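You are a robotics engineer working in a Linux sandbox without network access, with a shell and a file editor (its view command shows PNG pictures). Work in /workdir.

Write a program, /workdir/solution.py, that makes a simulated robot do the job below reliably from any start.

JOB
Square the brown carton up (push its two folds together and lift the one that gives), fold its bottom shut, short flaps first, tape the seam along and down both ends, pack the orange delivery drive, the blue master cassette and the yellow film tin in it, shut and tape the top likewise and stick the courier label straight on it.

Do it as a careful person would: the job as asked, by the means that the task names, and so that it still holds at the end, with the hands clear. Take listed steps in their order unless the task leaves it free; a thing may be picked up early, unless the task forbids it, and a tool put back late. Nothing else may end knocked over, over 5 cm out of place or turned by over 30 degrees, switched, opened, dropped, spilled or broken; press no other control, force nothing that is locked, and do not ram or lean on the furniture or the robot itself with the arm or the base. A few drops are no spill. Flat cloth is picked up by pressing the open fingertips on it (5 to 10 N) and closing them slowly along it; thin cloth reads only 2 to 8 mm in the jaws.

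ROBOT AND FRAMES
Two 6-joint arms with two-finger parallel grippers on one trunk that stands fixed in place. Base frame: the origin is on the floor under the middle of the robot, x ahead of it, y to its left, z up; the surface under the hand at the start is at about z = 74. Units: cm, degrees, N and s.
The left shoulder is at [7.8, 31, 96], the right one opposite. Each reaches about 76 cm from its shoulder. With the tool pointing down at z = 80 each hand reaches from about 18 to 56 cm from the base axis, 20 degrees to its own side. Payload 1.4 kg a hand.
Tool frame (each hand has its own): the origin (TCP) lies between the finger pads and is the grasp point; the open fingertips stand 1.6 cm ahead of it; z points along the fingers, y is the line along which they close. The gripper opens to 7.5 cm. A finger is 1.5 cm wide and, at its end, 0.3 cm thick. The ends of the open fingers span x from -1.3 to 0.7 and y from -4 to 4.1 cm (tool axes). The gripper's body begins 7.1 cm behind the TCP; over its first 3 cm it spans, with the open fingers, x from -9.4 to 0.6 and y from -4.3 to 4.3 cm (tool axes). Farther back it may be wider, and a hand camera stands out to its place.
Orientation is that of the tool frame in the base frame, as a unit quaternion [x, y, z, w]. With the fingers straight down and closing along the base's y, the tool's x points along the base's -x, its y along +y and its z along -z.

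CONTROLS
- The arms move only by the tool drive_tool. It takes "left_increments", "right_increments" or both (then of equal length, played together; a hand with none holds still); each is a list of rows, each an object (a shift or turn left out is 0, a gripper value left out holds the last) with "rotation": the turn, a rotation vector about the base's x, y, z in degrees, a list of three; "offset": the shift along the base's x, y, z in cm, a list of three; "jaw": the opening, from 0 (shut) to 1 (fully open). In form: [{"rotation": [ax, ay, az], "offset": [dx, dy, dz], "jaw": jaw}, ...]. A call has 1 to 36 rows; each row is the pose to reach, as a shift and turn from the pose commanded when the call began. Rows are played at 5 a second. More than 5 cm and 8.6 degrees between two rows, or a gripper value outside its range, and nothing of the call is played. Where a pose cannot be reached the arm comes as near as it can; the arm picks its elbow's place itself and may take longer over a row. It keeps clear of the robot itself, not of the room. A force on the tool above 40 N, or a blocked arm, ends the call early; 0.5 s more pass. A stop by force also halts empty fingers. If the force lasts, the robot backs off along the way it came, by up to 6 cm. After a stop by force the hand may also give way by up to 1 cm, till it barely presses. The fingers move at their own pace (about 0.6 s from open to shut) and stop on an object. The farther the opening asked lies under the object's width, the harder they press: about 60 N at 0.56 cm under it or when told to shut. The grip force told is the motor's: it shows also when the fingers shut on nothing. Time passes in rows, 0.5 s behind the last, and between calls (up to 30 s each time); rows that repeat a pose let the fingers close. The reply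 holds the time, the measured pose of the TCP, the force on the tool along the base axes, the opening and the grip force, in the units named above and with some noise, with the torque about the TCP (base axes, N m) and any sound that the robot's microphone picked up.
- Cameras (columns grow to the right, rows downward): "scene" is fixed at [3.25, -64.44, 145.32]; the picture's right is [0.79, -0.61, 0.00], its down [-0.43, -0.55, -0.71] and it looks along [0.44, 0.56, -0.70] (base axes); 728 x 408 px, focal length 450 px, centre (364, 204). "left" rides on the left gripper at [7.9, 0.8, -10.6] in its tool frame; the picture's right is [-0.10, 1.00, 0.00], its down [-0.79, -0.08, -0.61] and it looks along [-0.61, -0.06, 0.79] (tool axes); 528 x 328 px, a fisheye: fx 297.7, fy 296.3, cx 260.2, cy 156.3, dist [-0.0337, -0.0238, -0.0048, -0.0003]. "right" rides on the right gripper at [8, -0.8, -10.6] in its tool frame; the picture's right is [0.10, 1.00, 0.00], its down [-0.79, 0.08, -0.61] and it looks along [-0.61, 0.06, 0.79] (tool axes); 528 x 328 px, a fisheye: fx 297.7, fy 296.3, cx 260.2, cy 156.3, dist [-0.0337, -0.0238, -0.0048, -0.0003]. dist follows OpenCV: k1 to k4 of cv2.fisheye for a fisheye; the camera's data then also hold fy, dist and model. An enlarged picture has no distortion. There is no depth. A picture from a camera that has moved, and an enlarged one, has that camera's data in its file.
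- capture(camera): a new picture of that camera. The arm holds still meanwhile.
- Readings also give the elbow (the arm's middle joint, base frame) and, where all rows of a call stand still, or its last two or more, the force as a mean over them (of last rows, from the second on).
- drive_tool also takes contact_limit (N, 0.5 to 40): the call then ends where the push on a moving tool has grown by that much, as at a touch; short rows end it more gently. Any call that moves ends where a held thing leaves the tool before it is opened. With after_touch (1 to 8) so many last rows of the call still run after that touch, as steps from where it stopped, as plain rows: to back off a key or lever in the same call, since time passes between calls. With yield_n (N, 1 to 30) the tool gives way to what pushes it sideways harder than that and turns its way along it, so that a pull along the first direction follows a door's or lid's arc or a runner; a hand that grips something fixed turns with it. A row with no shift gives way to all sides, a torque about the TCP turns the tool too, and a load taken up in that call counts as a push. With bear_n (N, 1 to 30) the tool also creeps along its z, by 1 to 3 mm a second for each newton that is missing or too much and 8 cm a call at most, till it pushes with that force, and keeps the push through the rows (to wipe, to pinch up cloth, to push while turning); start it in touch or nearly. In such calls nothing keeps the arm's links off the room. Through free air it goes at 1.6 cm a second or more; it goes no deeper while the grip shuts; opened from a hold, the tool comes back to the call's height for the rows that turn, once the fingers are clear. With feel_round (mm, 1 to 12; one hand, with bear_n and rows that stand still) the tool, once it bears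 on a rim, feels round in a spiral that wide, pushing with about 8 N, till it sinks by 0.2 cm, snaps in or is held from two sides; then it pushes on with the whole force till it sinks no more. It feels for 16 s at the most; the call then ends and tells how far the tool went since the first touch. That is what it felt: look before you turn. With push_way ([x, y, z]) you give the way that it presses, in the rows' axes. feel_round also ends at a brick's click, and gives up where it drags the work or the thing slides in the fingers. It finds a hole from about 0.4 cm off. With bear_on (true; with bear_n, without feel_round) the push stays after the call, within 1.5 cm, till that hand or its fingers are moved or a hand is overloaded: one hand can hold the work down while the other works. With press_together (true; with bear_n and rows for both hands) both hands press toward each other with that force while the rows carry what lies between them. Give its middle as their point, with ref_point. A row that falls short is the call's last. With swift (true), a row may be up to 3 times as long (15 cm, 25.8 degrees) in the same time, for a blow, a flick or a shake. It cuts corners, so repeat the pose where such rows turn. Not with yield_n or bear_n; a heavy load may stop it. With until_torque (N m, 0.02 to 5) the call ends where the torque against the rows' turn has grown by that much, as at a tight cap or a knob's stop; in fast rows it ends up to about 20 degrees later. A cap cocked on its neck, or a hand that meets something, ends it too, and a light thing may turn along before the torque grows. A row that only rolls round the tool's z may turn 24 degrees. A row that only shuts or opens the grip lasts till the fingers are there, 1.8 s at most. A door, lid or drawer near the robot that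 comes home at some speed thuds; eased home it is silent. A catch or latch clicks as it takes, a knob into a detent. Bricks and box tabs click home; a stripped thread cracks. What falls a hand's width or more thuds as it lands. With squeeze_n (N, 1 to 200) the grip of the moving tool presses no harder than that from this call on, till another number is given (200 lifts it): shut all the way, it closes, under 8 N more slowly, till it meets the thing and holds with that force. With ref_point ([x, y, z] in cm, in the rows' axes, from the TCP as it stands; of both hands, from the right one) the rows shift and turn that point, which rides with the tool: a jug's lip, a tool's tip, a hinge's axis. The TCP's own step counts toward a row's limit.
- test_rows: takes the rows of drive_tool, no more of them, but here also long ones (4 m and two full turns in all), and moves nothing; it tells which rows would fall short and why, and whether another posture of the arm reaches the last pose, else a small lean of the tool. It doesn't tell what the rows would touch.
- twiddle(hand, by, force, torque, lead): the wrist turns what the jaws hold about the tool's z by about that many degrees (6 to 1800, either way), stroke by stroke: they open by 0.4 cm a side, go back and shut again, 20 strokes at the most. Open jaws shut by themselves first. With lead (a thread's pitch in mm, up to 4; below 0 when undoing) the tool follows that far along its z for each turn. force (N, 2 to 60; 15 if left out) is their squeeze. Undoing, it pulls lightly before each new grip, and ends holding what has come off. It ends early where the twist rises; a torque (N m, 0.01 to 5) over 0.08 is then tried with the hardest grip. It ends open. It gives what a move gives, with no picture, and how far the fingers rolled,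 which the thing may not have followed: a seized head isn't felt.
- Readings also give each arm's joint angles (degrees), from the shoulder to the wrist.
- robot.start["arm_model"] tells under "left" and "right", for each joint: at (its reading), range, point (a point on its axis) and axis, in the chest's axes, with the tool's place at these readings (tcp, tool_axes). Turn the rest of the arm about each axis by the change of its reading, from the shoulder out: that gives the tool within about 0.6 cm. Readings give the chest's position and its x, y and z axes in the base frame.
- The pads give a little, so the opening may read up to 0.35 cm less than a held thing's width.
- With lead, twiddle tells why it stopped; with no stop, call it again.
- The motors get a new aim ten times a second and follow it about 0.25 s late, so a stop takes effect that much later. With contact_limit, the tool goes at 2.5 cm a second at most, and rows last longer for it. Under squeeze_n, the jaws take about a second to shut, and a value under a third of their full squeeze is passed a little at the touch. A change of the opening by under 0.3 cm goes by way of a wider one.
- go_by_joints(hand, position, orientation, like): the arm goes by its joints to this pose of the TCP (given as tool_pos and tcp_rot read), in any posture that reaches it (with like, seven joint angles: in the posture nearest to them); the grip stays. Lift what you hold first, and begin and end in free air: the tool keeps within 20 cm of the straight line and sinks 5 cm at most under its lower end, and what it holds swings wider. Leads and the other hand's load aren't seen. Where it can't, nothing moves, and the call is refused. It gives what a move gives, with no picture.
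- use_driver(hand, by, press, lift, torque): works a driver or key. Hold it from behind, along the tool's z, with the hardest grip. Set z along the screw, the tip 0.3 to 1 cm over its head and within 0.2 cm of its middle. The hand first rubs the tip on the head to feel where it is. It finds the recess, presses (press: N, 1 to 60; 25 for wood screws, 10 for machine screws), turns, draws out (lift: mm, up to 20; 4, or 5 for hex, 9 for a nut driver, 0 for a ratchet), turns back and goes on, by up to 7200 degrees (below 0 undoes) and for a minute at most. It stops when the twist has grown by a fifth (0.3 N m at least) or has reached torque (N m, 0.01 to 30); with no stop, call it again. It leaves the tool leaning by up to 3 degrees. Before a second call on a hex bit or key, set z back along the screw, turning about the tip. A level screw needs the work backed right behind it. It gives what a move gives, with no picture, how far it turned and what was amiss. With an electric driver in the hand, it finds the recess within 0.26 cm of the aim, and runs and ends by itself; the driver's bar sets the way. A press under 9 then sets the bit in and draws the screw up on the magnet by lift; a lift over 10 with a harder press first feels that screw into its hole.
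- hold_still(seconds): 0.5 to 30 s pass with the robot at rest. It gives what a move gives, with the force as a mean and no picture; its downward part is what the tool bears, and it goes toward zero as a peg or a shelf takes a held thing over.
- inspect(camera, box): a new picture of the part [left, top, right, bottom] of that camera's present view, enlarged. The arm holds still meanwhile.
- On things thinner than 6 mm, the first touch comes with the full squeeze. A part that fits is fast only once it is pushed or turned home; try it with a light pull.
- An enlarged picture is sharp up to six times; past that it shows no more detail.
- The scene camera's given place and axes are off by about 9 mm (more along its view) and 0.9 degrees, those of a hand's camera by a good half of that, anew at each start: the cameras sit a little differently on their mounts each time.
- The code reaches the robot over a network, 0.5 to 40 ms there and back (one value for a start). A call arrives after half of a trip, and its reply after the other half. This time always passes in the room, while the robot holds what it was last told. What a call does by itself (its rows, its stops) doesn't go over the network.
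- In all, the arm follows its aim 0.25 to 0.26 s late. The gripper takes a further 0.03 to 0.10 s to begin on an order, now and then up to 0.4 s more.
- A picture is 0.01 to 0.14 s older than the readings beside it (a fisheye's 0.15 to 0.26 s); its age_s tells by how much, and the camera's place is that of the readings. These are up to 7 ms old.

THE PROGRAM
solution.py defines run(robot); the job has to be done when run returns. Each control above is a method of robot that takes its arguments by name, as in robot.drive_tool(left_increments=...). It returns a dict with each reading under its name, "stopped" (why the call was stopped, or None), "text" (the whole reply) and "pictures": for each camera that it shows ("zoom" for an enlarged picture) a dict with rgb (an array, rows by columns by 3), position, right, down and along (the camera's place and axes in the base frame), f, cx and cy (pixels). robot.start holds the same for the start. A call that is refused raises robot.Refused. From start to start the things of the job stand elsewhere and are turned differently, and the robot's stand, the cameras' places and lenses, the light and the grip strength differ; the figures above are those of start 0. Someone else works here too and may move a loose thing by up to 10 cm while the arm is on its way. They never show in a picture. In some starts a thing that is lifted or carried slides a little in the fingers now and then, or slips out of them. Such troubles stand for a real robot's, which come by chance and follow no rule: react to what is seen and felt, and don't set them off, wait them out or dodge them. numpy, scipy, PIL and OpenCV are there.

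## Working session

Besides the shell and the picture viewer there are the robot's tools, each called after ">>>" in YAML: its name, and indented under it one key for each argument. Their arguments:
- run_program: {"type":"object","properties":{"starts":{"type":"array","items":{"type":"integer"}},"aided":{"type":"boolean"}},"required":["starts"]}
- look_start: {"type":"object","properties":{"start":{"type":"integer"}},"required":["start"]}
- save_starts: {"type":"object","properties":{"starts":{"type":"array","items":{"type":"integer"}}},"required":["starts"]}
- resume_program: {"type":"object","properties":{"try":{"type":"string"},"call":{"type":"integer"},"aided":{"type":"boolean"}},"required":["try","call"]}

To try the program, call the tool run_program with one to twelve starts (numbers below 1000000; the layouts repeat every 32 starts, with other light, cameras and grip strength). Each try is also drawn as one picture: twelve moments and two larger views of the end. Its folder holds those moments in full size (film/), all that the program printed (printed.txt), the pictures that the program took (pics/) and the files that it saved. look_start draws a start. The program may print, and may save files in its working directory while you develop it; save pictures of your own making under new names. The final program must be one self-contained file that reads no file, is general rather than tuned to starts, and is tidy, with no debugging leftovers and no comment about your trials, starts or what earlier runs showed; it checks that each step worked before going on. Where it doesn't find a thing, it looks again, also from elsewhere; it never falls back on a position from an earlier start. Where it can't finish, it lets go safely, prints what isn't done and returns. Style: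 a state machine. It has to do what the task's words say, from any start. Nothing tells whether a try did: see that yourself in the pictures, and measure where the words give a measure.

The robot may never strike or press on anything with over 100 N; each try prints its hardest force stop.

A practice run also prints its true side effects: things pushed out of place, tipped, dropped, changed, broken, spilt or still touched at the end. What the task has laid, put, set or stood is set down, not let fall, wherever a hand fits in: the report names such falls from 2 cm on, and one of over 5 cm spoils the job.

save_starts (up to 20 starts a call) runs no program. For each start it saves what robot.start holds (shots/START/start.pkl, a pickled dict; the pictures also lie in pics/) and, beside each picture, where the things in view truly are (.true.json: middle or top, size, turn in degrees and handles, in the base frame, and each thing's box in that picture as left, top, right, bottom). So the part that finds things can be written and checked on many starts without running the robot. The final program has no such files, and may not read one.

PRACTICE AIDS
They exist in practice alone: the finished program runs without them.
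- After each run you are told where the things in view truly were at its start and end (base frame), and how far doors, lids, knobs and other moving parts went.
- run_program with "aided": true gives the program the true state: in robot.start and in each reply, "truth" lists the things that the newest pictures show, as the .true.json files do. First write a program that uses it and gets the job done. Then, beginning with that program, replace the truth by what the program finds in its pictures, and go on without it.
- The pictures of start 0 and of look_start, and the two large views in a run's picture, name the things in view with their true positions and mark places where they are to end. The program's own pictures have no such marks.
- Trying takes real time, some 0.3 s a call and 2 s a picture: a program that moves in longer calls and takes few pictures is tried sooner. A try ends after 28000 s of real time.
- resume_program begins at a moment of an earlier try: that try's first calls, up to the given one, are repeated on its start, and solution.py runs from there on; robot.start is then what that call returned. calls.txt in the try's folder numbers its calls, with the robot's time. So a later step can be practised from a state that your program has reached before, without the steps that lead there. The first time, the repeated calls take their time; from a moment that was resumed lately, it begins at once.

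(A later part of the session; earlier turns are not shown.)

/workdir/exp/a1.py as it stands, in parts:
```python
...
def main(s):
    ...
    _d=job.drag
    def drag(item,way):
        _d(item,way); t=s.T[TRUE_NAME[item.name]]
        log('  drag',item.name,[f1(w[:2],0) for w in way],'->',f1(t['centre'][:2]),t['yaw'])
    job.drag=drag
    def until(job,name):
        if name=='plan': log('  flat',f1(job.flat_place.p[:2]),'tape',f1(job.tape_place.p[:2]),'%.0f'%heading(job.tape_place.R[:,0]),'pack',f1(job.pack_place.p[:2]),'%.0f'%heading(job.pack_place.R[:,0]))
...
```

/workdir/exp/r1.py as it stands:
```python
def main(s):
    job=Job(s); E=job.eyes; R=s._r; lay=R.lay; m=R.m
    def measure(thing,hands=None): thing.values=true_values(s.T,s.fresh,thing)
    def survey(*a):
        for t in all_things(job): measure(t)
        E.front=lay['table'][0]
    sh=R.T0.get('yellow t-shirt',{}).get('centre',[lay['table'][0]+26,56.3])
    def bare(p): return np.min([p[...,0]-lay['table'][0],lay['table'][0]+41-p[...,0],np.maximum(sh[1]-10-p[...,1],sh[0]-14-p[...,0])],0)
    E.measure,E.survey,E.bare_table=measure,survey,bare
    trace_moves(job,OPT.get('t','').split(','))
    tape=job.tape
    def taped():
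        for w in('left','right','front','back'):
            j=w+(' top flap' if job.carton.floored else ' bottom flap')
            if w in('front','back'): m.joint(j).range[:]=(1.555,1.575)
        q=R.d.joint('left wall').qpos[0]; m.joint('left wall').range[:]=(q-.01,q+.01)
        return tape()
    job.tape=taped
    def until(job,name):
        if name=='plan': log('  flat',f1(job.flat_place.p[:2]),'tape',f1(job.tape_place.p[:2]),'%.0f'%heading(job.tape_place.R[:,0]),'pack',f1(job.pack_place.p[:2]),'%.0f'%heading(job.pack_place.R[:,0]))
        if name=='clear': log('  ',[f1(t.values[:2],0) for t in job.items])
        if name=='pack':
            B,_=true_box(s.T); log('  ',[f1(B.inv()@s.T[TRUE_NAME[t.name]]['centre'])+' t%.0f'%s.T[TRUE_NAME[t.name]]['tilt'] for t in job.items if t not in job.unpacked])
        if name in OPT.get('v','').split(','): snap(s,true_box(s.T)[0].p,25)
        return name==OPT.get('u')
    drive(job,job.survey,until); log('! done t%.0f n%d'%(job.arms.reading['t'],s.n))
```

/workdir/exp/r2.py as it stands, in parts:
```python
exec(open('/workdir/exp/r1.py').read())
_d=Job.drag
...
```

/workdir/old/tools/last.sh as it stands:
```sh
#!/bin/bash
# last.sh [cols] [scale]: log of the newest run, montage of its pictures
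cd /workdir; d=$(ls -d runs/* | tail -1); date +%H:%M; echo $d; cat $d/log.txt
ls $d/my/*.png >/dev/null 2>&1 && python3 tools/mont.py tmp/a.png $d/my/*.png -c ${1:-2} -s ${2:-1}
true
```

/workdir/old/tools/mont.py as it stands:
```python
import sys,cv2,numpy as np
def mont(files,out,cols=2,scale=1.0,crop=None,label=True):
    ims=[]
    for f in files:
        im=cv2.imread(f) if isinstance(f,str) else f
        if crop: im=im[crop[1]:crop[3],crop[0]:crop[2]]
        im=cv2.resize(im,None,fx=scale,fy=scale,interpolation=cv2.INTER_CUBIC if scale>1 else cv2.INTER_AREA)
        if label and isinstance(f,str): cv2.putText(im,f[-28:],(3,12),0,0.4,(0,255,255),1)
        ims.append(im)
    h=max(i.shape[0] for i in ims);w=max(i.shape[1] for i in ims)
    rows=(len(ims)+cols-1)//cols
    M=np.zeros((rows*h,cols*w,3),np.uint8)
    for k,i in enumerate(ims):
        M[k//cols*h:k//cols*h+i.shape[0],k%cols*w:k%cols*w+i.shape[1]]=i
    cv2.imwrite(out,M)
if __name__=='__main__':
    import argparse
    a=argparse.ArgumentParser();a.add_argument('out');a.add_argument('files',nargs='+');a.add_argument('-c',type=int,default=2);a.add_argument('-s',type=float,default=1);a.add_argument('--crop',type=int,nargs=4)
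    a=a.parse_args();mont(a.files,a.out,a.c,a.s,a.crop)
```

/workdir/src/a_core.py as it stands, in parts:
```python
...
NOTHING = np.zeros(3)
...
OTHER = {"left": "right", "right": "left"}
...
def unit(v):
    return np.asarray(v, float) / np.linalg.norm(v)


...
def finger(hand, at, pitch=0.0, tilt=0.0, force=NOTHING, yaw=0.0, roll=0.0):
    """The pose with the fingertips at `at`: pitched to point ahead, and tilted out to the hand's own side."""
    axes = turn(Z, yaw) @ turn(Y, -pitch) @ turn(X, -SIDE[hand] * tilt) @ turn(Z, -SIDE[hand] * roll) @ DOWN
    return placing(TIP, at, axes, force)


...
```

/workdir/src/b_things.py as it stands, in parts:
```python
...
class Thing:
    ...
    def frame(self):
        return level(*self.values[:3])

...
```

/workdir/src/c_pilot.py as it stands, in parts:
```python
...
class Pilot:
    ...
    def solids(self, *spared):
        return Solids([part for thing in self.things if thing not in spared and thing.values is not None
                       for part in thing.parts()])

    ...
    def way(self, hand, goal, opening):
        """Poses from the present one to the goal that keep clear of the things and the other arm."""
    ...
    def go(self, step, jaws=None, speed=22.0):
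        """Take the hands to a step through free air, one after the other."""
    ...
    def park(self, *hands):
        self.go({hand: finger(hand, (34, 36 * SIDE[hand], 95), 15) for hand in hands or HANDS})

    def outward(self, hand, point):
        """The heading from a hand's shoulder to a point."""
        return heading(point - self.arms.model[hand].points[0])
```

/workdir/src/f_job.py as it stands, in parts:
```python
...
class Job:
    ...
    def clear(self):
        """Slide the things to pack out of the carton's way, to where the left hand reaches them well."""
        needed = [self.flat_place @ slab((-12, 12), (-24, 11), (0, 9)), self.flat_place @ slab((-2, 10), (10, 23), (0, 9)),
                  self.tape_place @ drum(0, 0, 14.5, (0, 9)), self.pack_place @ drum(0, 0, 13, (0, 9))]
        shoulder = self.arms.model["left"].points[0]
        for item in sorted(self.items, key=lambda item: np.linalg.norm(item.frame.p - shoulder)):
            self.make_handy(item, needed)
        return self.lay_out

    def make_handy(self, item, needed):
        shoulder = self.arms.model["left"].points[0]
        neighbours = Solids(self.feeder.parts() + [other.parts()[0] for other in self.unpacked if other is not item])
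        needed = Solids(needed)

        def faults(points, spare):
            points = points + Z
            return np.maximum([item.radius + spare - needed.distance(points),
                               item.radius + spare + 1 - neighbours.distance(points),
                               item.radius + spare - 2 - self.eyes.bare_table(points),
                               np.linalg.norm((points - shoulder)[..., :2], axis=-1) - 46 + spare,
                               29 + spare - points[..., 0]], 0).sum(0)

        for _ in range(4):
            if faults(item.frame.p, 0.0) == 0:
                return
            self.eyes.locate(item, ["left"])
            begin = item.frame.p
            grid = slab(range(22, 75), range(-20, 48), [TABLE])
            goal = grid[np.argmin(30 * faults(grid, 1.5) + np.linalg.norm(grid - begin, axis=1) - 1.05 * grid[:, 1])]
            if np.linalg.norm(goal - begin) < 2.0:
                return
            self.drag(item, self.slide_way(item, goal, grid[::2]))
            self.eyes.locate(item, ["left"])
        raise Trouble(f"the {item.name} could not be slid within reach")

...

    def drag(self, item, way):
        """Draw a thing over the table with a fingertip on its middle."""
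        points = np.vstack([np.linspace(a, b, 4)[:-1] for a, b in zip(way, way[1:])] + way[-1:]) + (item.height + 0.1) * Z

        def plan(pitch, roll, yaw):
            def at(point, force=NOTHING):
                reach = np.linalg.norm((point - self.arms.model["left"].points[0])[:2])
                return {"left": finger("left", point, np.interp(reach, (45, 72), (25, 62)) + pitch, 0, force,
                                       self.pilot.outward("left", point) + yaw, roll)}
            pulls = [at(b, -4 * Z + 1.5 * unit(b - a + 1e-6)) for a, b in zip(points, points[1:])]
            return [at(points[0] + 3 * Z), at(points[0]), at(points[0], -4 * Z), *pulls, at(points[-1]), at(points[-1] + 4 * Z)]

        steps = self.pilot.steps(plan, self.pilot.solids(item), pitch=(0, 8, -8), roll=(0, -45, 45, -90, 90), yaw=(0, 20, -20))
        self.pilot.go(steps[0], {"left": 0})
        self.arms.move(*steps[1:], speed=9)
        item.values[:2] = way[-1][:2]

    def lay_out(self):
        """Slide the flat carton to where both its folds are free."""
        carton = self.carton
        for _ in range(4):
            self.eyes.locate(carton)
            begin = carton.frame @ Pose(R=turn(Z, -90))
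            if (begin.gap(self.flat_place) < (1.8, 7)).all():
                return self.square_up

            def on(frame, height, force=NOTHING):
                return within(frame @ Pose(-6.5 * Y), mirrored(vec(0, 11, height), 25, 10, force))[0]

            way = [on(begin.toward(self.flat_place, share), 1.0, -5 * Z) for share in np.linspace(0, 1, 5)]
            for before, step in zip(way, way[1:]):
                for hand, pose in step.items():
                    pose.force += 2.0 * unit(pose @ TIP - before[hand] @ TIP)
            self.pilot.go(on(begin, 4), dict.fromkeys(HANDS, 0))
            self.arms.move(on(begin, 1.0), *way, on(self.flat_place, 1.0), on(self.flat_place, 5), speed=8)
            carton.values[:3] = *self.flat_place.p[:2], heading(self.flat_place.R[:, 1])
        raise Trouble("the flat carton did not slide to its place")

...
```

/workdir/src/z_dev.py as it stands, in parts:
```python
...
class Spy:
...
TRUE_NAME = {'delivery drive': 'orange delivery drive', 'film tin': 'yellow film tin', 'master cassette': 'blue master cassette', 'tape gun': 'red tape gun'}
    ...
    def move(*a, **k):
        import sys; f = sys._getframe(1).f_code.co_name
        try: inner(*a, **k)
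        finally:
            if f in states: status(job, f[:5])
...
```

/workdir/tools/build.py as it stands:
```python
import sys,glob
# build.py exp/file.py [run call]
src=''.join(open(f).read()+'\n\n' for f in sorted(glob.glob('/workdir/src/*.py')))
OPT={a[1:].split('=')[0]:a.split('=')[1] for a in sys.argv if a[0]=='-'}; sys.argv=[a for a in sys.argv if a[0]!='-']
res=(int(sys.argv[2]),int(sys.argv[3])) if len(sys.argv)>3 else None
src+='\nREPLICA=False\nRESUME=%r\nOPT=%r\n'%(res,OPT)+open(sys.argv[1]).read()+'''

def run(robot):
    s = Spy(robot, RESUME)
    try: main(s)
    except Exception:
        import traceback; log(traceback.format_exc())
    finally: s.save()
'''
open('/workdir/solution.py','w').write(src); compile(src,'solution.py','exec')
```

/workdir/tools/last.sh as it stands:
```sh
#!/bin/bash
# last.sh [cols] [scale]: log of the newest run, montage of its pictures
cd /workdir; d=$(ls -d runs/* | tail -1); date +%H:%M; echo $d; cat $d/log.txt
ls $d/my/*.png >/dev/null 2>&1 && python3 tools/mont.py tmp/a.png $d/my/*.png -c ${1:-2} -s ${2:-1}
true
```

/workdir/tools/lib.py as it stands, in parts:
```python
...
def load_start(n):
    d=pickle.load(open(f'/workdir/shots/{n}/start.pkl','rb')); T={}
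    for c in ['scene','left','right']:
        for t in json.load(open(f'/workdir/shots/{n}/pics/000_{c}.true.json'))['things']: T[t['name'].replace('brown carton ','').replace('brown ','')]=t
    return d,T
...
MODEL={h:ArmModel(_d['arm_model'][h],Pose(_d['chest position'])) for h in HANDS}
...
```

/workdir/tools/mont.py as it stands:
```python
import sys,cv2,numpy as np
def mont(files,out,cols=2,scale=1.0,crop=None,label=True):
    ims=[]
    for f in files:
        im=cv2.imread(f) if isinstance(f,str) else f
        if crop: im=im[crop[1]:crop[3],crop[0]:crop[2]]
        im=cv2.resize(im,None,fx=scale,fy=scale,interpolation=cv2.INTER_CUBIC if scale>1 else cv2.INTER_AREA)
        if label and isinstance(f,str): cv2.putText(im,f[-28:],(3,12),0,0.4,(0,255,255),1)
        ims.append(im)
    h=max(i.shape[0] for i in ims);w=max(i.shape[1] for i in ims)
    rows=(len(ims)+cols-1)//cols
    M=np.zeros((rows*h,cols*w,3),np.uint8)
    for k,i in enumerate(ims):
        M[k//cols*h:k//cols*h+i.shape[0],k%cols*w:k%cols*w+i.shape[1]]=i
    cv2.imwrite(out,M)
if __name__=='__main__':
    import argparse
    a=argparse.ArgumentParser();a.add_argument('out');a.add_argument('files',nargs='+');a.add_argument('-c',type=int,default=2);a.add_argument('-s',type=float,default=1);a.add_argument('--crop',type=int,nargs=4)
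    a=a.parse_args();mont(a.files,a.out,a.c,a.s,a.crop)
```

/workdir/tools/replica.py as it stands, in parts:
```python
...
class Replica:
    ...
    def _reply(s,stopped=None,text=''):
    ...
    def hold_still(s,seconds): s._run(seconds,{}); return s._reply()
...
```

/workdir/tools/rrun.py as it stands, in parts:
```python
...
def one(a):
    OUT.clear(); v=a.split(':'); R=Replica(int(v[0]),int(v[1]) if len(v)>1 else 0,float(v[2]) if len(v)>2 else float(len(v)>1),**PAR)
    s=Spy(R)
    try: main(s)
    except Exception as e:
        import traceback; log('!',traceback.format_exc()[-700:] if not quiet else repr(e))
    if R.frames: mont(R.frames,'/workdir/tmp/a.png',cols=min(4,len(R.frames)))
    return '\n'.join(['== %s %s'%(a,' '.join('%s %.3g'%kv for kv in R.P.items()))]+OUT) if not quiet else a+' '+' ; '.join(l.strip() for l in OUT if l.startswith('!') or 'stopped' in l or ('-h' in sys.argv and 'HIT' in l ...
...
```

>>> resume_program:
  try: "041_start8"
  call: 17
  aided: true

```text
start 8: the program ran to its end; ended at 37 s after 11 calls; force stops 0; side effects: cc tin is still touched; picture: runs/043_start8/film.png
truly, at the start (base frame, cm): brown carton middle [50.8, -12.1, 74.2], turned -113.0 degrees; orange delivery drive middle [47.9, 9.6, 75.0], turned -103.0 degrees; brown carton inside top [46.9, -10.5, 80.8], turned -113.0 degrees; blue master cassette middle [60.4, 19.3, 74.8], turned 157.0 degrees; yellow film tin middle [70.9, -5.2, 75.0], turned -121.0 degrees; courier label middle [76.5, 15.0, 81.5], turned -113.0 degrees; brown carton back bottom flap middle [38.2, -21.0, 75.0], turned to 0.0 degrees (shut 90.0, open 0.0); brown carton front bottom flap middle [43.3, -9.0, 74.2], turned to 0.0 degrees (shut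 90.0, open 0.0); brown carton right bottom flap middle [37.2, -24.3, 74.4], turned to -0.0 degrees (shut 90.0, open 0.0); brown carton left bottom flap middle [45.0, -5.9, 74.8], turned to 0.0 degrees (shut 90.0, open 0.0); brown carton back wall middle [45.7, -24.1, 75.0], turned to 178.0 degrees (shut 90.0, open 0.0); brown carton left wall middle [52.1, -8.9, 74.8], turned to 2.0 degrees (shut 90.0, open 0.0); brown carton back top flap middle [53.2, -27.3, 75.0], turned to 0.0 degrees (shut 90.0, open 0.0); brown carton front top flap middle [58.3, -15.3, 74.2], turned to 0.0 degrees (shut 90.0, open 0.0); brown carton left top flap middle [59.3, -11.9, 74.8], turned to 0.0 degrees (shut 90.0, open 0.0); yellow t-shirt middle [62.8, 56.3, 77.2], its own corners (two of the hem, then the upper outer ends) [[60.4, 53.6, 74.1], [61.4, 59.4, 74.1], [59.9, 65.4, 74.1], [67.4, 51.6, 74.1]], the middle of its top edge [64.0, 58.0, 79.8], 20% lying open
truly, at the end (base frame, cm): brown carton middle [50.8, -12.1, 74.2], turned -113.0 degrees; brown carton inside top [46.9, -10.5, 80.8], turned -113.0 degrees; blue master cassette middle [50.9, 26.7, 74.8], turned 164.0 degrees; yellow film tin middle [71.0, -5.2, 75.0], turned -121.0 degrees; courier label middle [76.5, 15.0, 81.5], turned -113.0 degrees; brown carton left top flap middle [59.3, -11.9, 74.8], turned to 0.0 degrees (shut 90.0, open 0.0); brown carton front top flap middle [58.3, -15.3, 74.2], turned to 0.0 degrees (shut 90.0, open 0.0); brown carton left wall middle [52.1, -8.9, 74.8], turned to 2.0 degrees (shut 90.0, open 0.0); label feeder middle [79.5, 13.6, 77.7], turned -113.0 degrees; carton leaflet middle [86.5, -20.6, 87.3], turned -91.0 degrees; brown carton right top flap middle [51.5, -30.4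, 74.4], turned to -0.0 degrees (shut 90.0, open 0.0); brown carton right wall middle [44.4, -27.4, 74.4], turned to 2.0 degrees (shut 90.0, open 0.0); brown carton back top flap middle [53.2, -27.3, 75.0], turned to 0.0 degrees (shut 90.0, open 0.0); red tape gun middle [59.1, -45.0, 76.9], turned -1.0 degrees; brown carton left bottom flap middle [45.0, -5.9, 74.8], turned to 0.0 degrees (shut 90.0, open 0.0); brown carton back wall middle [45.7, -24.1, 75.0], turned to 178.0 degrees (shut 90.0, open 0.0)
truly, parts that move: brown carton back bottom flap turns from 90 (shut) to 0 (open) degrees: 0 at the start, 0 to 0 on the way, 0 at the end; brown carton front bottom flap turns from 90 (shut) to 0 (open) degrees: 0 at the start, 0 to 0 on the way, 0 at the end; brown carton right bottom flap turns from 90 (shut) to 0 (open) degrees: -0 at the start, -0 to -0 on the way, -0 at the end; brown carton left bottom flap turns from 90 (shut) to 0 (open) degrees: 0 at the start, 0 to 0 on the way, 0 at the end; brown carton back wall turns from 90 (shut) to 0 (open) degrees: 178 at the start, 178 to 178 on the way, 178 at the end; brown carton left wall turns from 90 (shut) to 0 (open) degrees: 2 at the start, 2 to 2 on the way, 2 at the end; brown carton back top flap turns from 90 (shut) to 0 (open) degrees: 0 at the start, 0 to 0 on the way, 0 at the end; brown carton front top flap turns from 90 (shut) to 0 (open) degrees: 0 at the start, 0 to 0 on the way, 0 at the end
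```

```bash
cd /workdir && tools/last.sh 2 1
```

```text
05:56
runs/043_start8
#19 on 72.2,-5.9,78.0 F -2.1,1.5,-1.1 [4.3, -1.9, -1.8] q 24,92,21,6,86,88 tin [71.0, -5.2, 75.0] True
#20 press 72.1,-5.9,77.5 F 0.2,-0.1,-5.2 [0.1, -0.9, 5.2] q 24,95,16,9,86,88 tin [71.0, -5.2, 75.0] True
#22 d0 71.0,-5.4,76.2 F -2.5,1.4,-3.1 [2.5, -2.0, 3.7] q 24,91,23,11,86,88 tin [71.0, -5.2, 75.0] True
#23 d1 70.3,-5.0,76.7 F -2.8,2.0,-3.3 [-1.4, 0.4, 4.9] q 24,84,38,2,85,88 tin [71.0, -5.2, 75.0] True
#24 d2 69.5,-4.6,77.0 F -3.3,2.5,-3.6 [4.3, -3.1, 3.9] q 24,80,47,-3,85,88 tin [71.0, -5.2, 75.0] True
#27 on 72.0,-5.8,77.2 F -1.0,0.8,-0.2 [-3.8, 2.6, 1.9] q 25,93,21,8,88,89 tin [71.0, -5.3, 75.0] True
  #28 stopped: stopped in row 4 (left hand): the arm was blocked (hand on something outside); the commanded pose is now the measured one
Traceback (most recent call last):
  File "solution.py", line 1436, in run
    try: main(s)
         ~~~~^^^
  File "solution.py", line 1428, in main
    A.move(at(-1,3)); A.move(at(-1),speed=5); st('on'); A.move(at(-1,0,-f*Z),speed=4); st('press'); snap(s,c,7)
                                                        ~~~~~~^^^^^^^^^^^^^^^^^^^^^^^
  File "solution.py", line 245, in move
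    self.play(chunk, jaws, options)
    ~~~~~~~~~^^^^^^^^^^^^^^^^^^^^^^
  File "solution.py", line 261, in play
    raise Trouble(self.reading["stopped"] or "a pose was out of reach")
<run_path>.Trouble: stopped in row 4 (left hand): the arm was blocked (hand on something outside); the commanded pose is now the measured one
```

View /workdir/tmp/a.png

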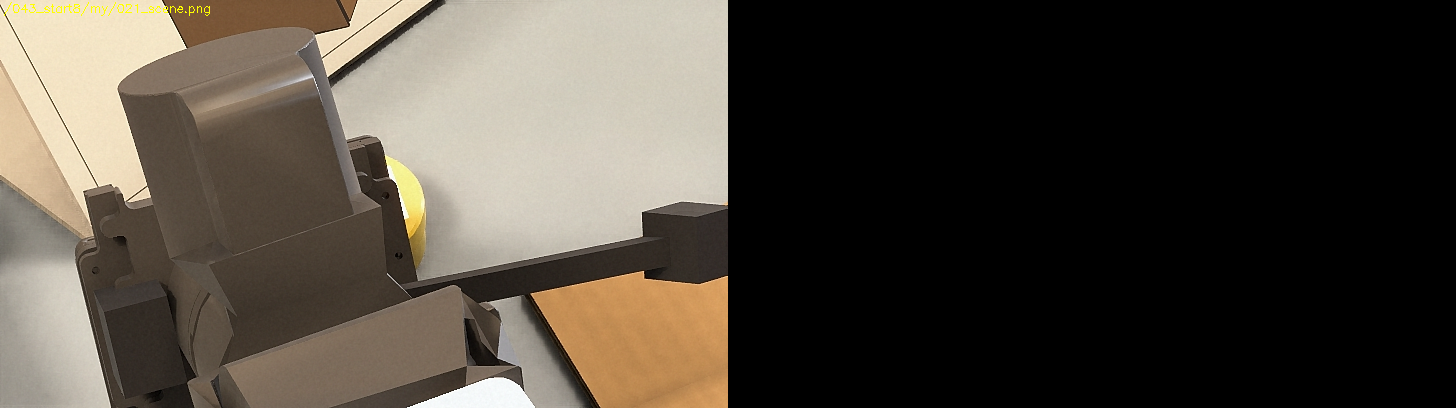

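```bash
cd /workdir && cat > tmp/t.py <<'E'
exec(open('/workdir/tools/lib.py').read())
for n in range(12):
    d,T=load_start(n); o=[]
    for k in ('orange delivery drive','blue master cassette','yellow film tin'):
        if k not in T: o.append('?'); continue
        c=np.array(T[k]['centre']); o.append('(%3.0f,%3.0f) L%.0f R%.0f'%(*c[:2],np.hypot(c[0]-7.8,c[1]-31),np.hypot(c[0]-7.8,c[1]+31)))
    print(n,' | '.join(o), [k for k in T if 'flap' not in k and 'wall' not in k][5:])
print(MODEL['left'].low,MODEL['left'].high,MODEL['left'].points)
E
python3 tmp/t.py; cat tools/replica.py
```

```text
0 ( 34,  9) L35 R48 | ( 55, -2) L57 R56 | ( 46,  2) L47 R51 ['courier label', 'yellow t-shirt']
1 ( 32,  7) L34 R45 | ( 44,  8) L43 R53 | ( 38, 23) L32 R62 ['courier label', 'label feeder']
2 ( 32, -3) L41 R37 | ( 40, -2) L47 R43 | ( 49, -4) L54 R49 ['courier label', 'yellow t-shirt', 'carton leaflet']
3 ( 43,  8) L42 R53 | ( 49, 21) L43 R67 | ( 61,-11) L68 R57 ['courier label']
4 ( 40, 17) L35 R58 | ( 62,  4) L60 R65 | ( 60, 15) L55 R70 ['courier label']
5 ( 39,  9) L38 R51 | ( 40, 22) L34 R62 | ( 53,  9) L50 R61 ['red tape gun']
6 ( 34, 21) L28 R58 | ( 48, 30) L41 R74 | ( 45, 14) L41 R59 ['courier label', 'red tape gun', 'yellow t-shirt']
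7 ( 52, 28) L44 R73 | ( 37, 24) L30 R63 | ( 60,  6) L58 R64 ['courier label']
8 ( 48, 10) L45 R57 | ( 60, 19) L54 R73 | ( 71, -5) L73 R68 ['courier label', 'yellow t-shirt']
9 ( 35, 22) L28 R60 | ( 49, 22) L42 R67 | ( 46, 12) L43 R57 ['label feeder']
10 ( 40, 14) L36 R55 | ( 53, 26) L45 R72 | ( 35,  2) L40 R43 ['courier label', 'red tape gun', 'yellow t-shirt']
11 ( 35, 14) L32 R53 | ( 48,  6) L47 R54 | ( 41, 24) L34 R65 ['courier label']
[-148.  -88.    2.  -88.    2. -118.] [173. 118. 175.  82. 178. 118.] [[  5.99  29.99  91.9 ]
 [  7.75  30.94  95.99]
 [ 17.45  36.21 119.97]
 [ 39.62  48.23 119.53]
 [ 43.17  50.16 112.18]
 [ 39.71  48.34 108.6 ]]
"""My own rough MuJoCo stand-in for the robot, built from measurements. SI inside."""
exec(open('/workdir/tools/lib.py').read())
import mujoco
def S(v): return ' '.join('%.6g'%x for x in np.ravel(v))
def Q(R): return S(Rotation.from_matrix(R).as_quat(scalar_first=True))
def box(c,h,extra=''): return '<geom type="box" pos="%s" size="%s" %s/>'%(S(np.array(c)/100),S(np.array(h)/100),extra)
def cyl(a,b,r,extra='',t='cylinder'): return '<geom type="%s" fromto="%s" size="%g" %s/>'%(t,S(np.r_[a,b]/100),r/100,extra)
LAY=json.load(open('/workdir/tools/layouts.json'))
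class Replica:
    class Refused(Exception): pass
    def __init__(s,start,seed=0,err=1.0,**P):
        rng=s.rng=np.random.default_rng(seed*100+start); U=lambda a,b:(a+b)/2+min(err,1)*rng.uniform(-1,1)*(b-a)/2
        s.P=P=dict(dict(mu=U(0.9,1.4),tor=U(0.0005,0.0015),fr=U(0.7,1.6),crease=U(0.85,1.2),mass=0.07,mut=U(0.4,0.55)),**P)
        d,T=load_start(start); lay=LAY[str(start)]; s.T0=T; s.lay=lay
        s.M={h:ArmModel(d['arm_model'][h],Pose(d['chest position'])) for h in HANDS}
        meshes='';body='';act='';eq='';ex=''
        for sg,nm in((1,'p'),(-1,'n')):
            th=lambda z:0.3+(1.6-z)*0.2
            for k,prof in enumerate(([(0.3,1.6),(-1.0,1.6),(-4.6,-3.7),(0.8,-3.7)],[(0.8,-3.7),(-4.6,-3.7),(-10,-6),(-10,-7.1),(1.0,-7.1)])):
                meshes+='<mesh name="f%s%d" vertex="%s"/>'%(nm,k,S(np.array([(x,sg*y,z) for x,z in prof for y in(0,th(z))])/100))
        for h in HANDS:
            M=s.M[h]; p=M.points; bit=2 if h=='left' else 4; cc='contype="%d" conaffinity="%d" rgba=".35 .35 .4 1" '%(bit,7-bit); n=lambda t:cc+'name="%s_%s"'%(h,t)
            links=['',cyl(p[1],p[2],3.3,n('upper'),'capsule'),cyl(p[2]+6*unit(np.cross(p[3]-p[2],M.axes[2])),p[3],3.0,n('fore'),'capsule'),
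                   cyl(p[3]-3*M.axes[3],p[3]+3*M.axes[3],3.2,n('j4'))+cyl(p[4]-0.5*unit(p[4]-p[5]-((p[4]-p[5])@M.axes[5])*M.axes[5]),p[4]+4.5*unit(p[4]-p[5]-((p[4]-p[5])@M.axes[5])*M.axes[5]),2.9,n('j5')),'','']
            for k in range(6):
                kp,kv,fl=(80,5,0.55) if k<3 else (10,0.9,0.05)
                body+='<body gravcomp="1"><inertial pos="%s" mass="%g" diaginertia=".001 .001 .001"/><joint name="%s%d" pos="%s" axis="%s" armature="%g" damping="%g" frictionloss="%g" range="%s"/>%s'%(S((p[k]+p[min(k+1,5)])/200),1 if k<3 else .4,h,k,S(p[k]/100),S(M.axes[k]),.03 if k<3 else .003,kv,fl*P['fr'],S(np.radians([M.low[k]-2-M.at[k],M.high[k]+2-M.at[k]])),links[k])
                act+='<position name="%s%d" joint="%s%d" kp="%g"/>'%(h,k,h,k,kp)
            E=Pose(err*rng.normal(0,0.2,3),from_rotvec(err*rng.normal(0,2.0,3))); s.__dict__['E'+h]=E; W=M.tool@E
            body+='<body name="%s_tool" gravcomp="1" pos="%s" quat="%s"><inertial pos="-.04 0 -.1" mass=".4" diaginertia=".001 .001 .001"/>'%(h,S(W.p/100),Q(W.R))+box((-4.4,0,-8.4),(5,4.3,1.3),n('body'))+cyl((-4.4,0,-9),(-4.4,0,-20),2.9,n('motor'))+cyl((-2,0,-12.5),(8,0,-11.6),.5,n('stalk'),'capsule')+box((8.8,.8 if h=='left' else -.8,-11.6),(1.3,1.3,1.3),n('cam')+' euler="0 -.66 0"')
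            for sg,nm in((1,'p'),(-1,'n')):
                body+='<body gravcomp="1"><inertial pos="0 0 -.04" mass=".08" diaginertia="1e-4 1e-4 1e-4"/><joint name="%sf%s" type="slide" axis="0 %d 0" range="0 .0375" armature="2" damping="150"/>'%(h,nm,sg)+''.join('<geom type="mesh" mesh="f%s%d" %s priority="1" condim="4" friction="%g %g 0.0001"/>'%(nm,k,n('finger'+nm+str(k)),P['mu'],P['tor']) for k in(0,1))+'</body>'
                act+='<position name="%sf%s" joint="%sf%s" kp="20000" forcerange="-60 60"/>'%(h,nm,h,nm)
            eq+='<joint joint1="%sfp" joint2="%sfn"/>'%(h,h)
            body+='</body>'*7
        c=lay['carton']; Rz=turn(Z,c[2]+90); R=Rz@np.array([Y,Z,X]).T
        den='density="%g" rgba=".8 .55 .3 1" friction="%g"'%(P['mass']/(2*33*22.5*.35e-6),P['mut']); s.cre=[]
        def hinge(n,ax,l,rg=''):
            Mf=(0.0205*9/16 if 'flap' in n else 0.0028)*l*P['crease']; s.cre.append((n,Mf)); return '<joint name="%s" axis="%s" stiffness="%g" damping="0.01" armature="2e-4" %s/>'%(n,ax,Mf/math.radians(9),rg or 'range="-2.74 %g"'%(1.58 if l==20 else 2.74))
        def wall(n,l):   # wall along local -x from its hinge, outside is -y
            hz=4.8 if l==20 else 4.45; t=box((-l/2,-.175,0),(l/2,.175,hz),den+' name="%s wall"'%n)
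            for e,sg in(('top',1),('bottom',-1)):
                f='%s %s flap'%(n,e); t+='<body name="%s" pos="%s">'%(f,S(vec(-l/2,-.175,sg*hz)/100))+hinge(f,'%d 0 0'%-sg,l)+box((0,0,sg*3.32),(l/2-P.get('slot',.3),.175,3.32),den.replace('.55 .3','.62 .35' if sg>0 else '.45 .3')+' name="%s"'%f)+'</body>'
            return t
        body+='<body name="carton" pos="%s" quat="%s"><freejoint name="carton"/>'%(S(vec(c[0],c[1],74.36)/100+R@X*.1),Q(R))+wall('front',20)
        body+='<body>'+hinge('left wall','0 0 -1',18,'range=".035 3.1"')+'<body pos="-.13 0 0" euler="0 0 3.14159265">'+wall('left',13)+'</body><body pos="-.13 0 0">'+hinge('back wall','0 0 1',9)+'<body pos="-.2 0 0" euler="0 0 3.14159265">'+wall('back',20)+'</body></body></body>'
        body+='<body pos="-.2 0 0">'+hinge('right wall','0 0 -1',9)+wall('right',13)+'</body></body>'
        eq+='<joint joint1="left wall" joint2="right wall" solimp=".999 .9999 .001"/><joint joint1="left wall" joint2="back wall" solimp=".999 .9999 .001"/>'
        s.items=[n for n in T if n.split()[0] in('orange','blue') or 'tin' in n.split()]
        for n in s.items:
            t=T[n]; hh=np.array(t['size'])/2; e='name="%s" mass=".08" rgba=".2 .4 1 1" friction=".5"'%n
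            body+='<body name="%s" pos="%s" quat="%s"><freejoint/>'%(n,S(np.array(t['centre'])/100),Q(turn(Z,t['yaw'])))+(cyl((0,0,-hh[2]),(0,0,hh[2]),hh[0],e) if 'tin' in n else box((0,0,0),hh,e))+'</body>'
        g=lay['gun']; e=lambda n,m:'name="gun_%s" mass="%g" rgba="1 .2 .2 1" friction=".5"'%(n,m)
        body+='<body name="red tape gun" pos="%s" quat="%s"><freejoint/>'%(S(vec(g[0],g[1],76.9)/100),Q(turn(Z,g[2])))+box((-9.35,-1.7,0),(6,1,1.6),e('handle',.08))+cyl((3.4,.85,-2.4),(3.4,.85,2.5),5.4,e('roll',.2))+cyl((14.1,-5,-2.5),(14.1,-5,2.5),1.25,e('roller',.02).replace('friction=".5"','friction=".1" priority="2"'))+box((3.5,-1.2,-2.8),(7.5,2.6,.1),e('plate',.05))+box((12,-3.8,-2.8),(2,1.3,.1),e('nose',.01))+box((-5,-1.2,-2.8),(1,2.6,.1),e('heel',.01))+box((12.7,-2.6,0),(.2,.1,2.5),e('blade',.005))+'</body>'
        f=lay['feeder'];l=lay['leaflet'];tx,ty=lay['table']
        world=box((tx+45,ty+80,72),(45,80,2),'name="table" rgba=".7 .7 .7 1" friction="%g"'%P['mut'])+box((1,0,82),(13,40,2.5),'name="stand" contype="0" conaffinity="7" rgba=".2 .2 .2 1"')
        world+=box((f[0],f[1],77.7),(6,5.9,3.75),'name="feeder" rgba=".2 .2 .2 1" euler="0 0 %g"'%math.radians(f[2]))
        L=Pose((l[0],l[1],87.2),turn(Z,l[2]+90)); world+=box(L@vec(0,0,0),(.2,21,16.2),'name="leaflet" rgba="1 1 .9 1" quat="%s"'%Q(L.R@turn(Y,35)))
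        xml='<mujoco><compiler angle="radian"/><option timestep="0.002" integrator="implicitfast" cone="elliptic" impratio="10"><flag multiccd="enable"/></option><default><geom solref=".004 1" solimp=".98 .999 .0005"/><equality solref=".004 1"/></default><asset>%s</asset><worldbody>%s</worldbody><equality>%s</equality><actuator>%s</actuator></mujoco>'%(meshes,world+body,eq,act)
        s.m=m=mujoco.MjModel.from_xml_string(xml); s.d=mujoco.MjData(m)
        s.ci=np.array([m.joint(n).qposadr[0] for n,_ in s.cre])
        s.isflap=np.array(['flap' in n for n,_ in s.cre]); s.rest=np.zeros(len(s.cre))
        for w in('left','back','right'): s.d.joint(w+' wall').qpos=0.035; m.qpos_spring[m.joint(w+' wall').qposadr[0]]=0.035
        s.qi={h:[m.joint(h+str(k)).qposadr[0] for k in range(6)] for h in HANDS}; s.ai={h:[m.actuator(h+str(k)).id for k in range(6)] for h in HANDS}
        s.cmd={h:s.M[h].tool for h in HANDS}; s.q={h:s.M[h].at.copy() for h in HANDS}; s.jaw={h:1. for h in HANDS}; s.jc=dict(s.jaw)
        for h in HANDS:
            for n in'pn': s.d.joint(h+'f'+n).qpos=.0375
        s.hits={}; s.frames=[]; s.n=0; s.names=[m.geom(i).name for i in range(m.ngeom)]
        s._run(0.1,s.q); s.start=dict(s._reply(),arm_model=d['arm_model'],pictures=d['pictures'])
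    def put(s,B,th,flaps={}):
        d=vec(-math.cos(math.radians(th)),math.sin(math.radians(th)),0); s.d.joint('carton').qpos[:]=np.r_[B@(10*X-6.5*d)/100,Rotation.from_matrix(B.R).as_quat(scalar_first=True)]
        for n,a in [(w+' wall',th) for w in('left','back','right')]+list(flaps.items()):
            s.d.joint(n).qpos=math.radians(a); s.m.qpos_spring[s.m.joint(n).qposadr[0]]=math.radians(a); s.rest[[c[0] for c in s.cre].index(n)]=math.radians(a)
        s._run(0.3,{}); s.hits={}
    def _run(s,dt,q1):
        n=max(1,int(round(dt/0.02))); q0=dict(s.q); m,d=s.m,s.d
        for i in range(n):
            for h in HANDS:
                d.ctrl[s.ai[h]]=np.radians(q0[h]+(q1.get(h,q0[h])-q0[h])*(i+1)/n-s.M[h].at)
                s.jc[h]+=np.clip(s.jaw[h]-(0.1 if s.jaw[h]==0 else 0)-s.jc[h],-.033,.033); d.ctrl[s.ai[h][5]+1:s.ai[h][5]+3]=s.jc[h]*.0375
            for _ in range(5):
                mujoco.mj_step(m,d,2); th=d.qpos[s.ci]; y=math.radians(9); k=9/50
                s.rest=np.maximum(s.rest,0.64*th-0.2); m.qpos_spring[s.ci]=np.where(s.isflap,np.clip(s.rest,th-0.28,th+0.28),np.clip(m.qpos_spring[s.ci],(th-y)/(1+k),(th+y)/(1+k)))
        s.q.update(q1); f=np.zeros(6)
        for i,(a,b) in enumerate(d.contact.geom[:d.ncon]):
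            a,b=sorted((s.names[a],s.names[b])); arm=[x for x in(a,b) if x.startswith(('left_','right_'))]; ab=a+'|'+b
            if any('finger' not in x for x in arm) or len(arm)==2 or any(k in ab for k in('leaflet','feeder','stand')) or ('table' not in ab and 'handle' not in ab and ('gun' in ab or a in s.items or b in s.items)):
                mujoco.mj_contactForce(m,d,i,f); key=ab.replace('fingerp','finger').replace('fingern','finger')
                if f[0]>0.05: s.hits[key]=max(s.hits.get(key,0),f[0])
    def _joints(s,h): return np.degrees(s.d.qpos[s.qi[h]])+s.M[h].at
    def _force(s,h):
        q=s._joints(h); P,pts,ax=s.M[h].chain(q); J=np.vstack([np.cross(ax,P.p-pts).T/100,ax.T])
        return np.linalg.solve(J@J.T+1e-5*np.eye(6),J@s.d.qfrc_constraint[[s.m.joint(h+str(k)).dofadr[0] for k in range(6)]])
    def _reply(s,stopped=None,text=''):
        d=s.d; r={'stopped':stopped,'t':d.time,'pictures':{},'chest position':[0,0,96],'chest axes':np.eye(3).tolist()}
        for h in HANDS:
            q=s._joints(h); P=s.M[h].chain(q)[0]; F=s._force(h)
            r.update({h+'_tool_pos':P.p.tolist(),h+'_tcp_rot':Rotation.from_matrix(P.R).as_quat().tolist(),h+'_force':F[:3].tolist(),h+'_wrist_torque':F[3:].tolist(),h+'_width':200*d.joint(h+'fp').qpos[0],h+'_joint angles':np.insert(q,2,0).tolist()})
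        T=[]
        for n,_ in s.cre:
            a=math.degrees(d.joint(n).qpos[0]); T.append(dict(name=n,centre=d.geom(n).xpos*100,pivot=d.joint(n).xanchor*100,now=180-a if n=='back wall' else a))
        R=d.geom('front wall').xmat.reshape(3,3); T.append(dict(name='carton',centre=d.geom('front wall').xpos*100,yaw=heading(-R[:,0])))
        for n in s.items+['red tape gun']:
            R=d.body(n).xmat.reshape(3,3); T.append(dict(name=n,centre=d.body(n).xpos*100,yaw=heading(R[:,0]),tilt=math.degrees(math.acos(min(1,R[2,2]))),R=R.copy(),handles=[d.body(n).xpos*100+R@vec(-9.35,-1.7,0)]))
        T.append(s.T0['courier label']); r['truth']=T
        if s.hits: text+='\nHIT '+', '.join('%s %.1f'%kv for kv in s.hits.items()); s.hits={}
        r['text']='t: '+text; return r
    def drive_tool(s,left_increments=None,right_increments=None,contact_limit=None,squeeze_n=None,**k):
        rows={h:r for h,r in zip(HANDS,(left_increments,right_increments)) if r}; c0=dict(s.cmd); n=len(next(iter(rows.values()))); text=''
        P={h:[c0[h]]+[Pose(c0[h].p+r['offset'],from_rotvec(r['rotation'])@c0[h].R) for r in rows[h]] for h in rows}
        for h in rows:
            if squeeze_n: s.m.actuator_forcerange[s.ai[h][5]+1:s.ai[h][5]+3,0]=-min(60,squeeze_n)
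            for a,b in zip(P[h],P[h][1:]):
                if a.gap(b)[0]>5 or a.gap(b)[1]>8.6 or n>36: raise s.Refused('row too long %s'%(a.gap(b),))
        for i in range(n):
            q={}
            for h in rows:
                q[h],miss=s.M[h].solve(P[h][i+1],2.0); s.cmd[h]=P[h][i+1]; s.jaw[h]=rows[h][i].get('jaw',s.jaw[h])
                if miss>3 and h not in text: text+='\n%s hand out of reach row %d %s'%(h,i,q[h].round())
                if body_gap(s.M[h],q[h])<0 and 'BODY' not in text: text+='\nBODY %s row %d'%(h,i)
            s._run(max(0.2,max(np.abs(q[h]-s.q[h]).max() for h in q)/90),q)
            for h in rows:
                if np.linalg.norm(s._force(h)[:3])>40:
                    for g in HANDS: s.q[g]=s._joints(g); s.cmd[g]=s.M[g].chain(s.q[g])[0]
                    s._run(0.5,{}); return s._reply('force stop '+h,text)
        s._run(0.5,{}); return s._reply(None,text)
    def hold_still(s,seconds): s._run(seconds,{}); return s._reply()
    def view(s,at,az=-130,el=30,w=360,h=280,span=30):
        at=np.array(at,float); b=turn(Z,az)@turn(Y,-el)@X; r=unit(np.cross(Z,b)); up=np.cross(b,r); eye=at+120*b
        xs,ys=np.meshgrid(np.linspace(-1,1,w),np.linspace(1,-1,h)*h/w); v=(-b+(xs[...,None]*r+ys[...,None]*up)*span/120).reshape(-1,3); v/=np.linalg.norm(v,axis=1)[:,None]
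        gid=np.zeros(len(v),np.int32); dist=np.zeros(len(v)); nrm=np.zeros(len(v)*3)
        for i,nm in enumerate(s.names): s.m.geom_group[i]=1 if nm.endswith(('upper','fore','stand')) else 0
        mujoco.mj_multiRay(s.m,s.d,eye/100,v.ravel(),np.array([1,0,0,0,0,0],np.uint8),1,-1,gid,dist,nrm,len(v),10.)
        sh=0.45+0.55*np.abs(nrm.reshape(-1,3)@unit(b+0.6*Z+.4*r)); im=(s.m.geom_rgba[gid,:3]*sh[:,None]*255*(gid>=0)[:,None]).reshape(h,w,3).astype(np.uint8)
        g=gid.reshape(h,w); im[1:,1:][(g[1:,1:]!=g[:-1,1:])|(g[1:,1:]!=g[1:,:-1])]//=2
        s.frames.append(im[:,:,::-1].copy())
```

```bash
cd /workdir && python3 - <<'E'
import re
f='src/f_job.py'; s=open(f).read()
a=s.index('    def drag(self, item, way):'); b=s.index('    def lay_out(self):')
s=s[:a]+'''    def drag(self, item, way):
        """Draw a thing over the table with a fingertip on its middle; the right hand only brings it to the left one."""
        pilot = self.pilot
        points = np.vstack([np.linspace(a, b, 6)[:-1] for a, b in zip(way, way[1:])] + way[-1:]) + (item.height + 0.1) * Z
        hand = "right" if pilot.reach("left", way[0]) > max(pilot.reach("right", way[0]), 60) else "left"
        if hand == "right":
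            points = points[:np.argmax(pilot.reach("left", points) < 57) + 1]

        def plan(pitch, roll, yaw):
            def at(point, force=NOTHING):
                return {hand: finger(hand, point, np.interp(pilot.reach(hand, point), (50, 60, 68), (25, 35, 52)) + pitch, 0,
                                     force, pilot.outward(hand, point) + yaw, roll)}
            pulls = [at(b, -4 * Z + 1.5 * unit(b - a + 1e-6)) for a, b in zip(points, points[1:])]
            return [at(points[0] + 3 * Z), at(points[0]), at(points[0], -4 * Z), *pulls, at(points[-1]), at(points[-1] + 4 * Z)]

        steps = pilot.steps(plan, pilot.solids(item), pitch=(0, 5, -8), roll=(0, -25, 25), yaw=(0, 20, -20))
        pilot.park(OTHER[hand])
        pilot.go(steps[0], {hand: 0})
        self.arms.move(*steps[1:], speed=9)
        item.values[:2] = points[-1, :2]

'''+s[b:]
s=s.replace('''        shoulder = self.arms.model["left"].points[0]
        for item in sorted(self.items, key=lambda item: np.linalg.norm(item.frame.p - shoulder)):''','''        for item in sorted(self.items, key=lambda item: self.pilot.reach("left", item.frame.p)):''')
s=s.replace('''        shoulder = self.arms.model["left"].points[0]
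        neighbours''','''        neighbours''')
s=s.replace('np.linalg.norm((points - shoulder)[..., :2], axis=-1) - 46','self.pilot.reach("left", points) - 46')
open(f,'w').write(s)
f='src/c_pilot.py'; s=open(f).read()
s+='''
    def reach(self, hand, points):
        """The level distance from a hand's shoulder to points."""
        return np.linalg.norm((points - self.arms.model[hand].points[0])[..., :2], axis=-1)
'''
open(f,'w').write(s)
f='exp/r1.py'; s=open(f).read()
s=s.replace("    tape=job.tape\n","""    def drag(item,way):
        b=m.body(TRUE_NAME[item.name]); R.d.qpos[m.jnt_qposadr[b.jntadr[0]]:][:2]=way[-1][:2]/100; s.hold_still(seconds=.1); measure(item)
    job.drag=drag
    tape=job.tape
""")
open(f,'w').write(s)
E
time python3 tools/rrun.py exp/r1.py 7 8
```

```text
== 7 mu 1.15 tor 0.001 fr 1.15 crease 1.02 mass 0.07 mut 0.475
#0 t0 == survey cpu0 R[2.7,19.4,-6.5] F0,-0,0 w7.5|  box 39.8,-9.2,74.6 y11 r0 p90 th2
#0 t0 == plan cpu0 R[2.7,19.4,-6.5] F0,-0,0 w7.5|  box 39.8,-9.2,74.6 y11 r0 p90 th2
  flat 41.0,-6.0 tape 45.0,-10.0 -33 pack 38.0,7.0 55
#9 t10 == clear cpu2 R[2.7,19.4,-6.5] F0,-0,0 w7.5|  box 39.8,-9.2,74.6 y11 r0 p90 th2
   ['50,36', '50,25', '37,42']
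#16 t23 == lay_out cpu1  box 40.9,-11.8,74.6 y-0 r0 p90 th2
#25 t43 == square_up cpu2  box 40.9,-9.4,77.4 y-1 r0 p90 th28
#33 t65 == stand_up cpu3 L[12.4,9.6,11.4] F0,0,0 w-0.1| R[-3.0,8.6,10.0] F-0,-0,-0 w-0.1|  box 45.2,-9.7,85.4 y8 r0 p-180 th70 bot 21/4/-5/0
#43 t81 == short_flaps cpu2 L[12.0,10.0,11.1] F0,-0,0 w-0.1| R[-3.0,8.5,9.4] F-0,-0,0 w-0.1|  box 45.6,-9.8,85.4 y6 r-0 p-180 th87 bot 88/91/0/0
  #54 stopped: force stop left
! 2, in long_flaps
    self.pilot.go(steps[0], dict.fromkeys(HANDS, 0))
    ~~~~~~~~~~~~~^^^^^^^^^^^^^^^^^^^^^^^^^^^^^^^^^^^
  File "/workdir/src/c_pilot.py", line 130, in go
    arms.move(*({hand: pose} for pose in way), speed=speed, spin=41, jaws=jaw)
    ~~~~~~~~~^^^^^^^^^^^^^^^^^^^^^^^^^^^^^^^^^^^^^^^^^^^^^^^^^^^^^^^^^^^^^^^^^
  File "/workdir/src/z_dev.py", line 147, in move
    try: inner(*a, **k)
         ~~~~~^^^^^^^^^
  File "/workdir/src/a_core.py", line 245, in move
    self.play(chunk, jaws, options)
    ~~~~~~~~~^^^^^^^^^^^^^^^^^^^^^^
  File "/workdir/src/a_core.py", line 261, in play
    raise Trouble(self.reading["stopped"] or "a pose was out of reach")
Trouble: force stop left

== 8 mu 1.15 tor 0.001 fr 1.15 crease 1.02 mass 0.07 mut 0.475
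#0 t0 == survey cpu0  box 48.2,-18.1,74.6 y-23 r0 p90 th2
#0 t0 == plan cpu0  box 48.2,-18.1,74.6 y-23 r0 p90 th2
  flat 49.0,-8.0 tape 51.0,-10.0 -43 pack 49.0,1.0 55
#9 t12 == clear cpu2  box 48.2,-18.1,74.6 y-23 r0 p90 th2
   ['48,41', '41,47', '50,28']
#16 t26 == lay_out cpu2  box 48.6,-15.1,74.6 y-0 r0 p90 th2
#25 t46 == square_up cpu2  box 48.4,-12.7,77.4 y-2 r0 p90 th28
#33 t67 == stand_up cpu2 L[11.9,10.1,11.5] F0,0,0 w-0.1| R[-2.2,8.9,10.0] F-0,-0,-1 w-0.1|  box 51.0,-9.8,85.4 y9 r0 p-180 th64 bot 14/0/-4/0
#43 t83 == short_flaps cpu2 L[11.7,10.8,11.1] F-0,-0,0 w-0.1| R[-2.1,9.1,9.4] F-0,-0,-0 w-0.1|  box 51.8,-9.9,85.4 y7 r-0 p180 th87 bot 77/89/0/0 top 0/0/0/1
  #45 stopped: force stop left
! orkdir/src/f_job.py", line 287, in swing
    self.pilot.go(steps[0], {hand: 4.5})
    ~~~~~~~~~~~~~^^^^^^^^^^^^^^^^^^^^^^^
  File "/workdir/src/c_pilot.py", line 130, in go
    arms.move(*({hand: pose} for pose in way), speed=speed, spin=41, jaws=jaw)
    ~~~~~~~~~^^^^^^^^^^^^^^^^^^^^^^^^^^^^^^^^^^^^^^^^^^^^^^^^^^^^^^^^^^^^^^^^^
  File "/workdir/src/z_dev.py", line 147, in move
    try: inner(*a, **k)
         ~~~~~^^^^^^^^^
  File "/workdir/src/a_core.py", line 245, in move
    self.play(chunk, jaws, options)
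    ~~~~~~~~~^^^^^^^^^^^^^^^^^^^^^^
  File "/workdir/src/a_core.py", line 261, in play
    raise Trouble(self.reading["stopped"] or "a pose was out of reach")
Trouble: force stop left

real	0m12.416s
user	0m22.059s
sys	0m0.235s
```

```bash
cd /workdir && python3 - <<'E'
f='tools/replica.py'; s=open(f).read()
s=s.replace("return s._reply('force stop '+h,text)","return s._reply('force stop %s q%s'%(h,s.q[h].round()),text)")
open(f,'w').write(s)
E
python3 tools/rrun.py exp/r1.py 7 8 -q; python3 tools/build.py exp/a1.py -u=short_flaps -t=square_up,stand_up,short_flaps -v=square_up,stand_up,short_flaps
```

```text
7 #54 stopped: force stop left q[23. 64. 21. 71. 42. -9.] ; ! Trouble('force stop left q[23. 64. 21. 71. 42. -9.]')
8 #45 stopped: force stop left q[ 37.  59.  22.  52.  80. -37.] ; ! Trouble('force stop left q[ 37.  59.  22.  52.  80. -37.]')
```

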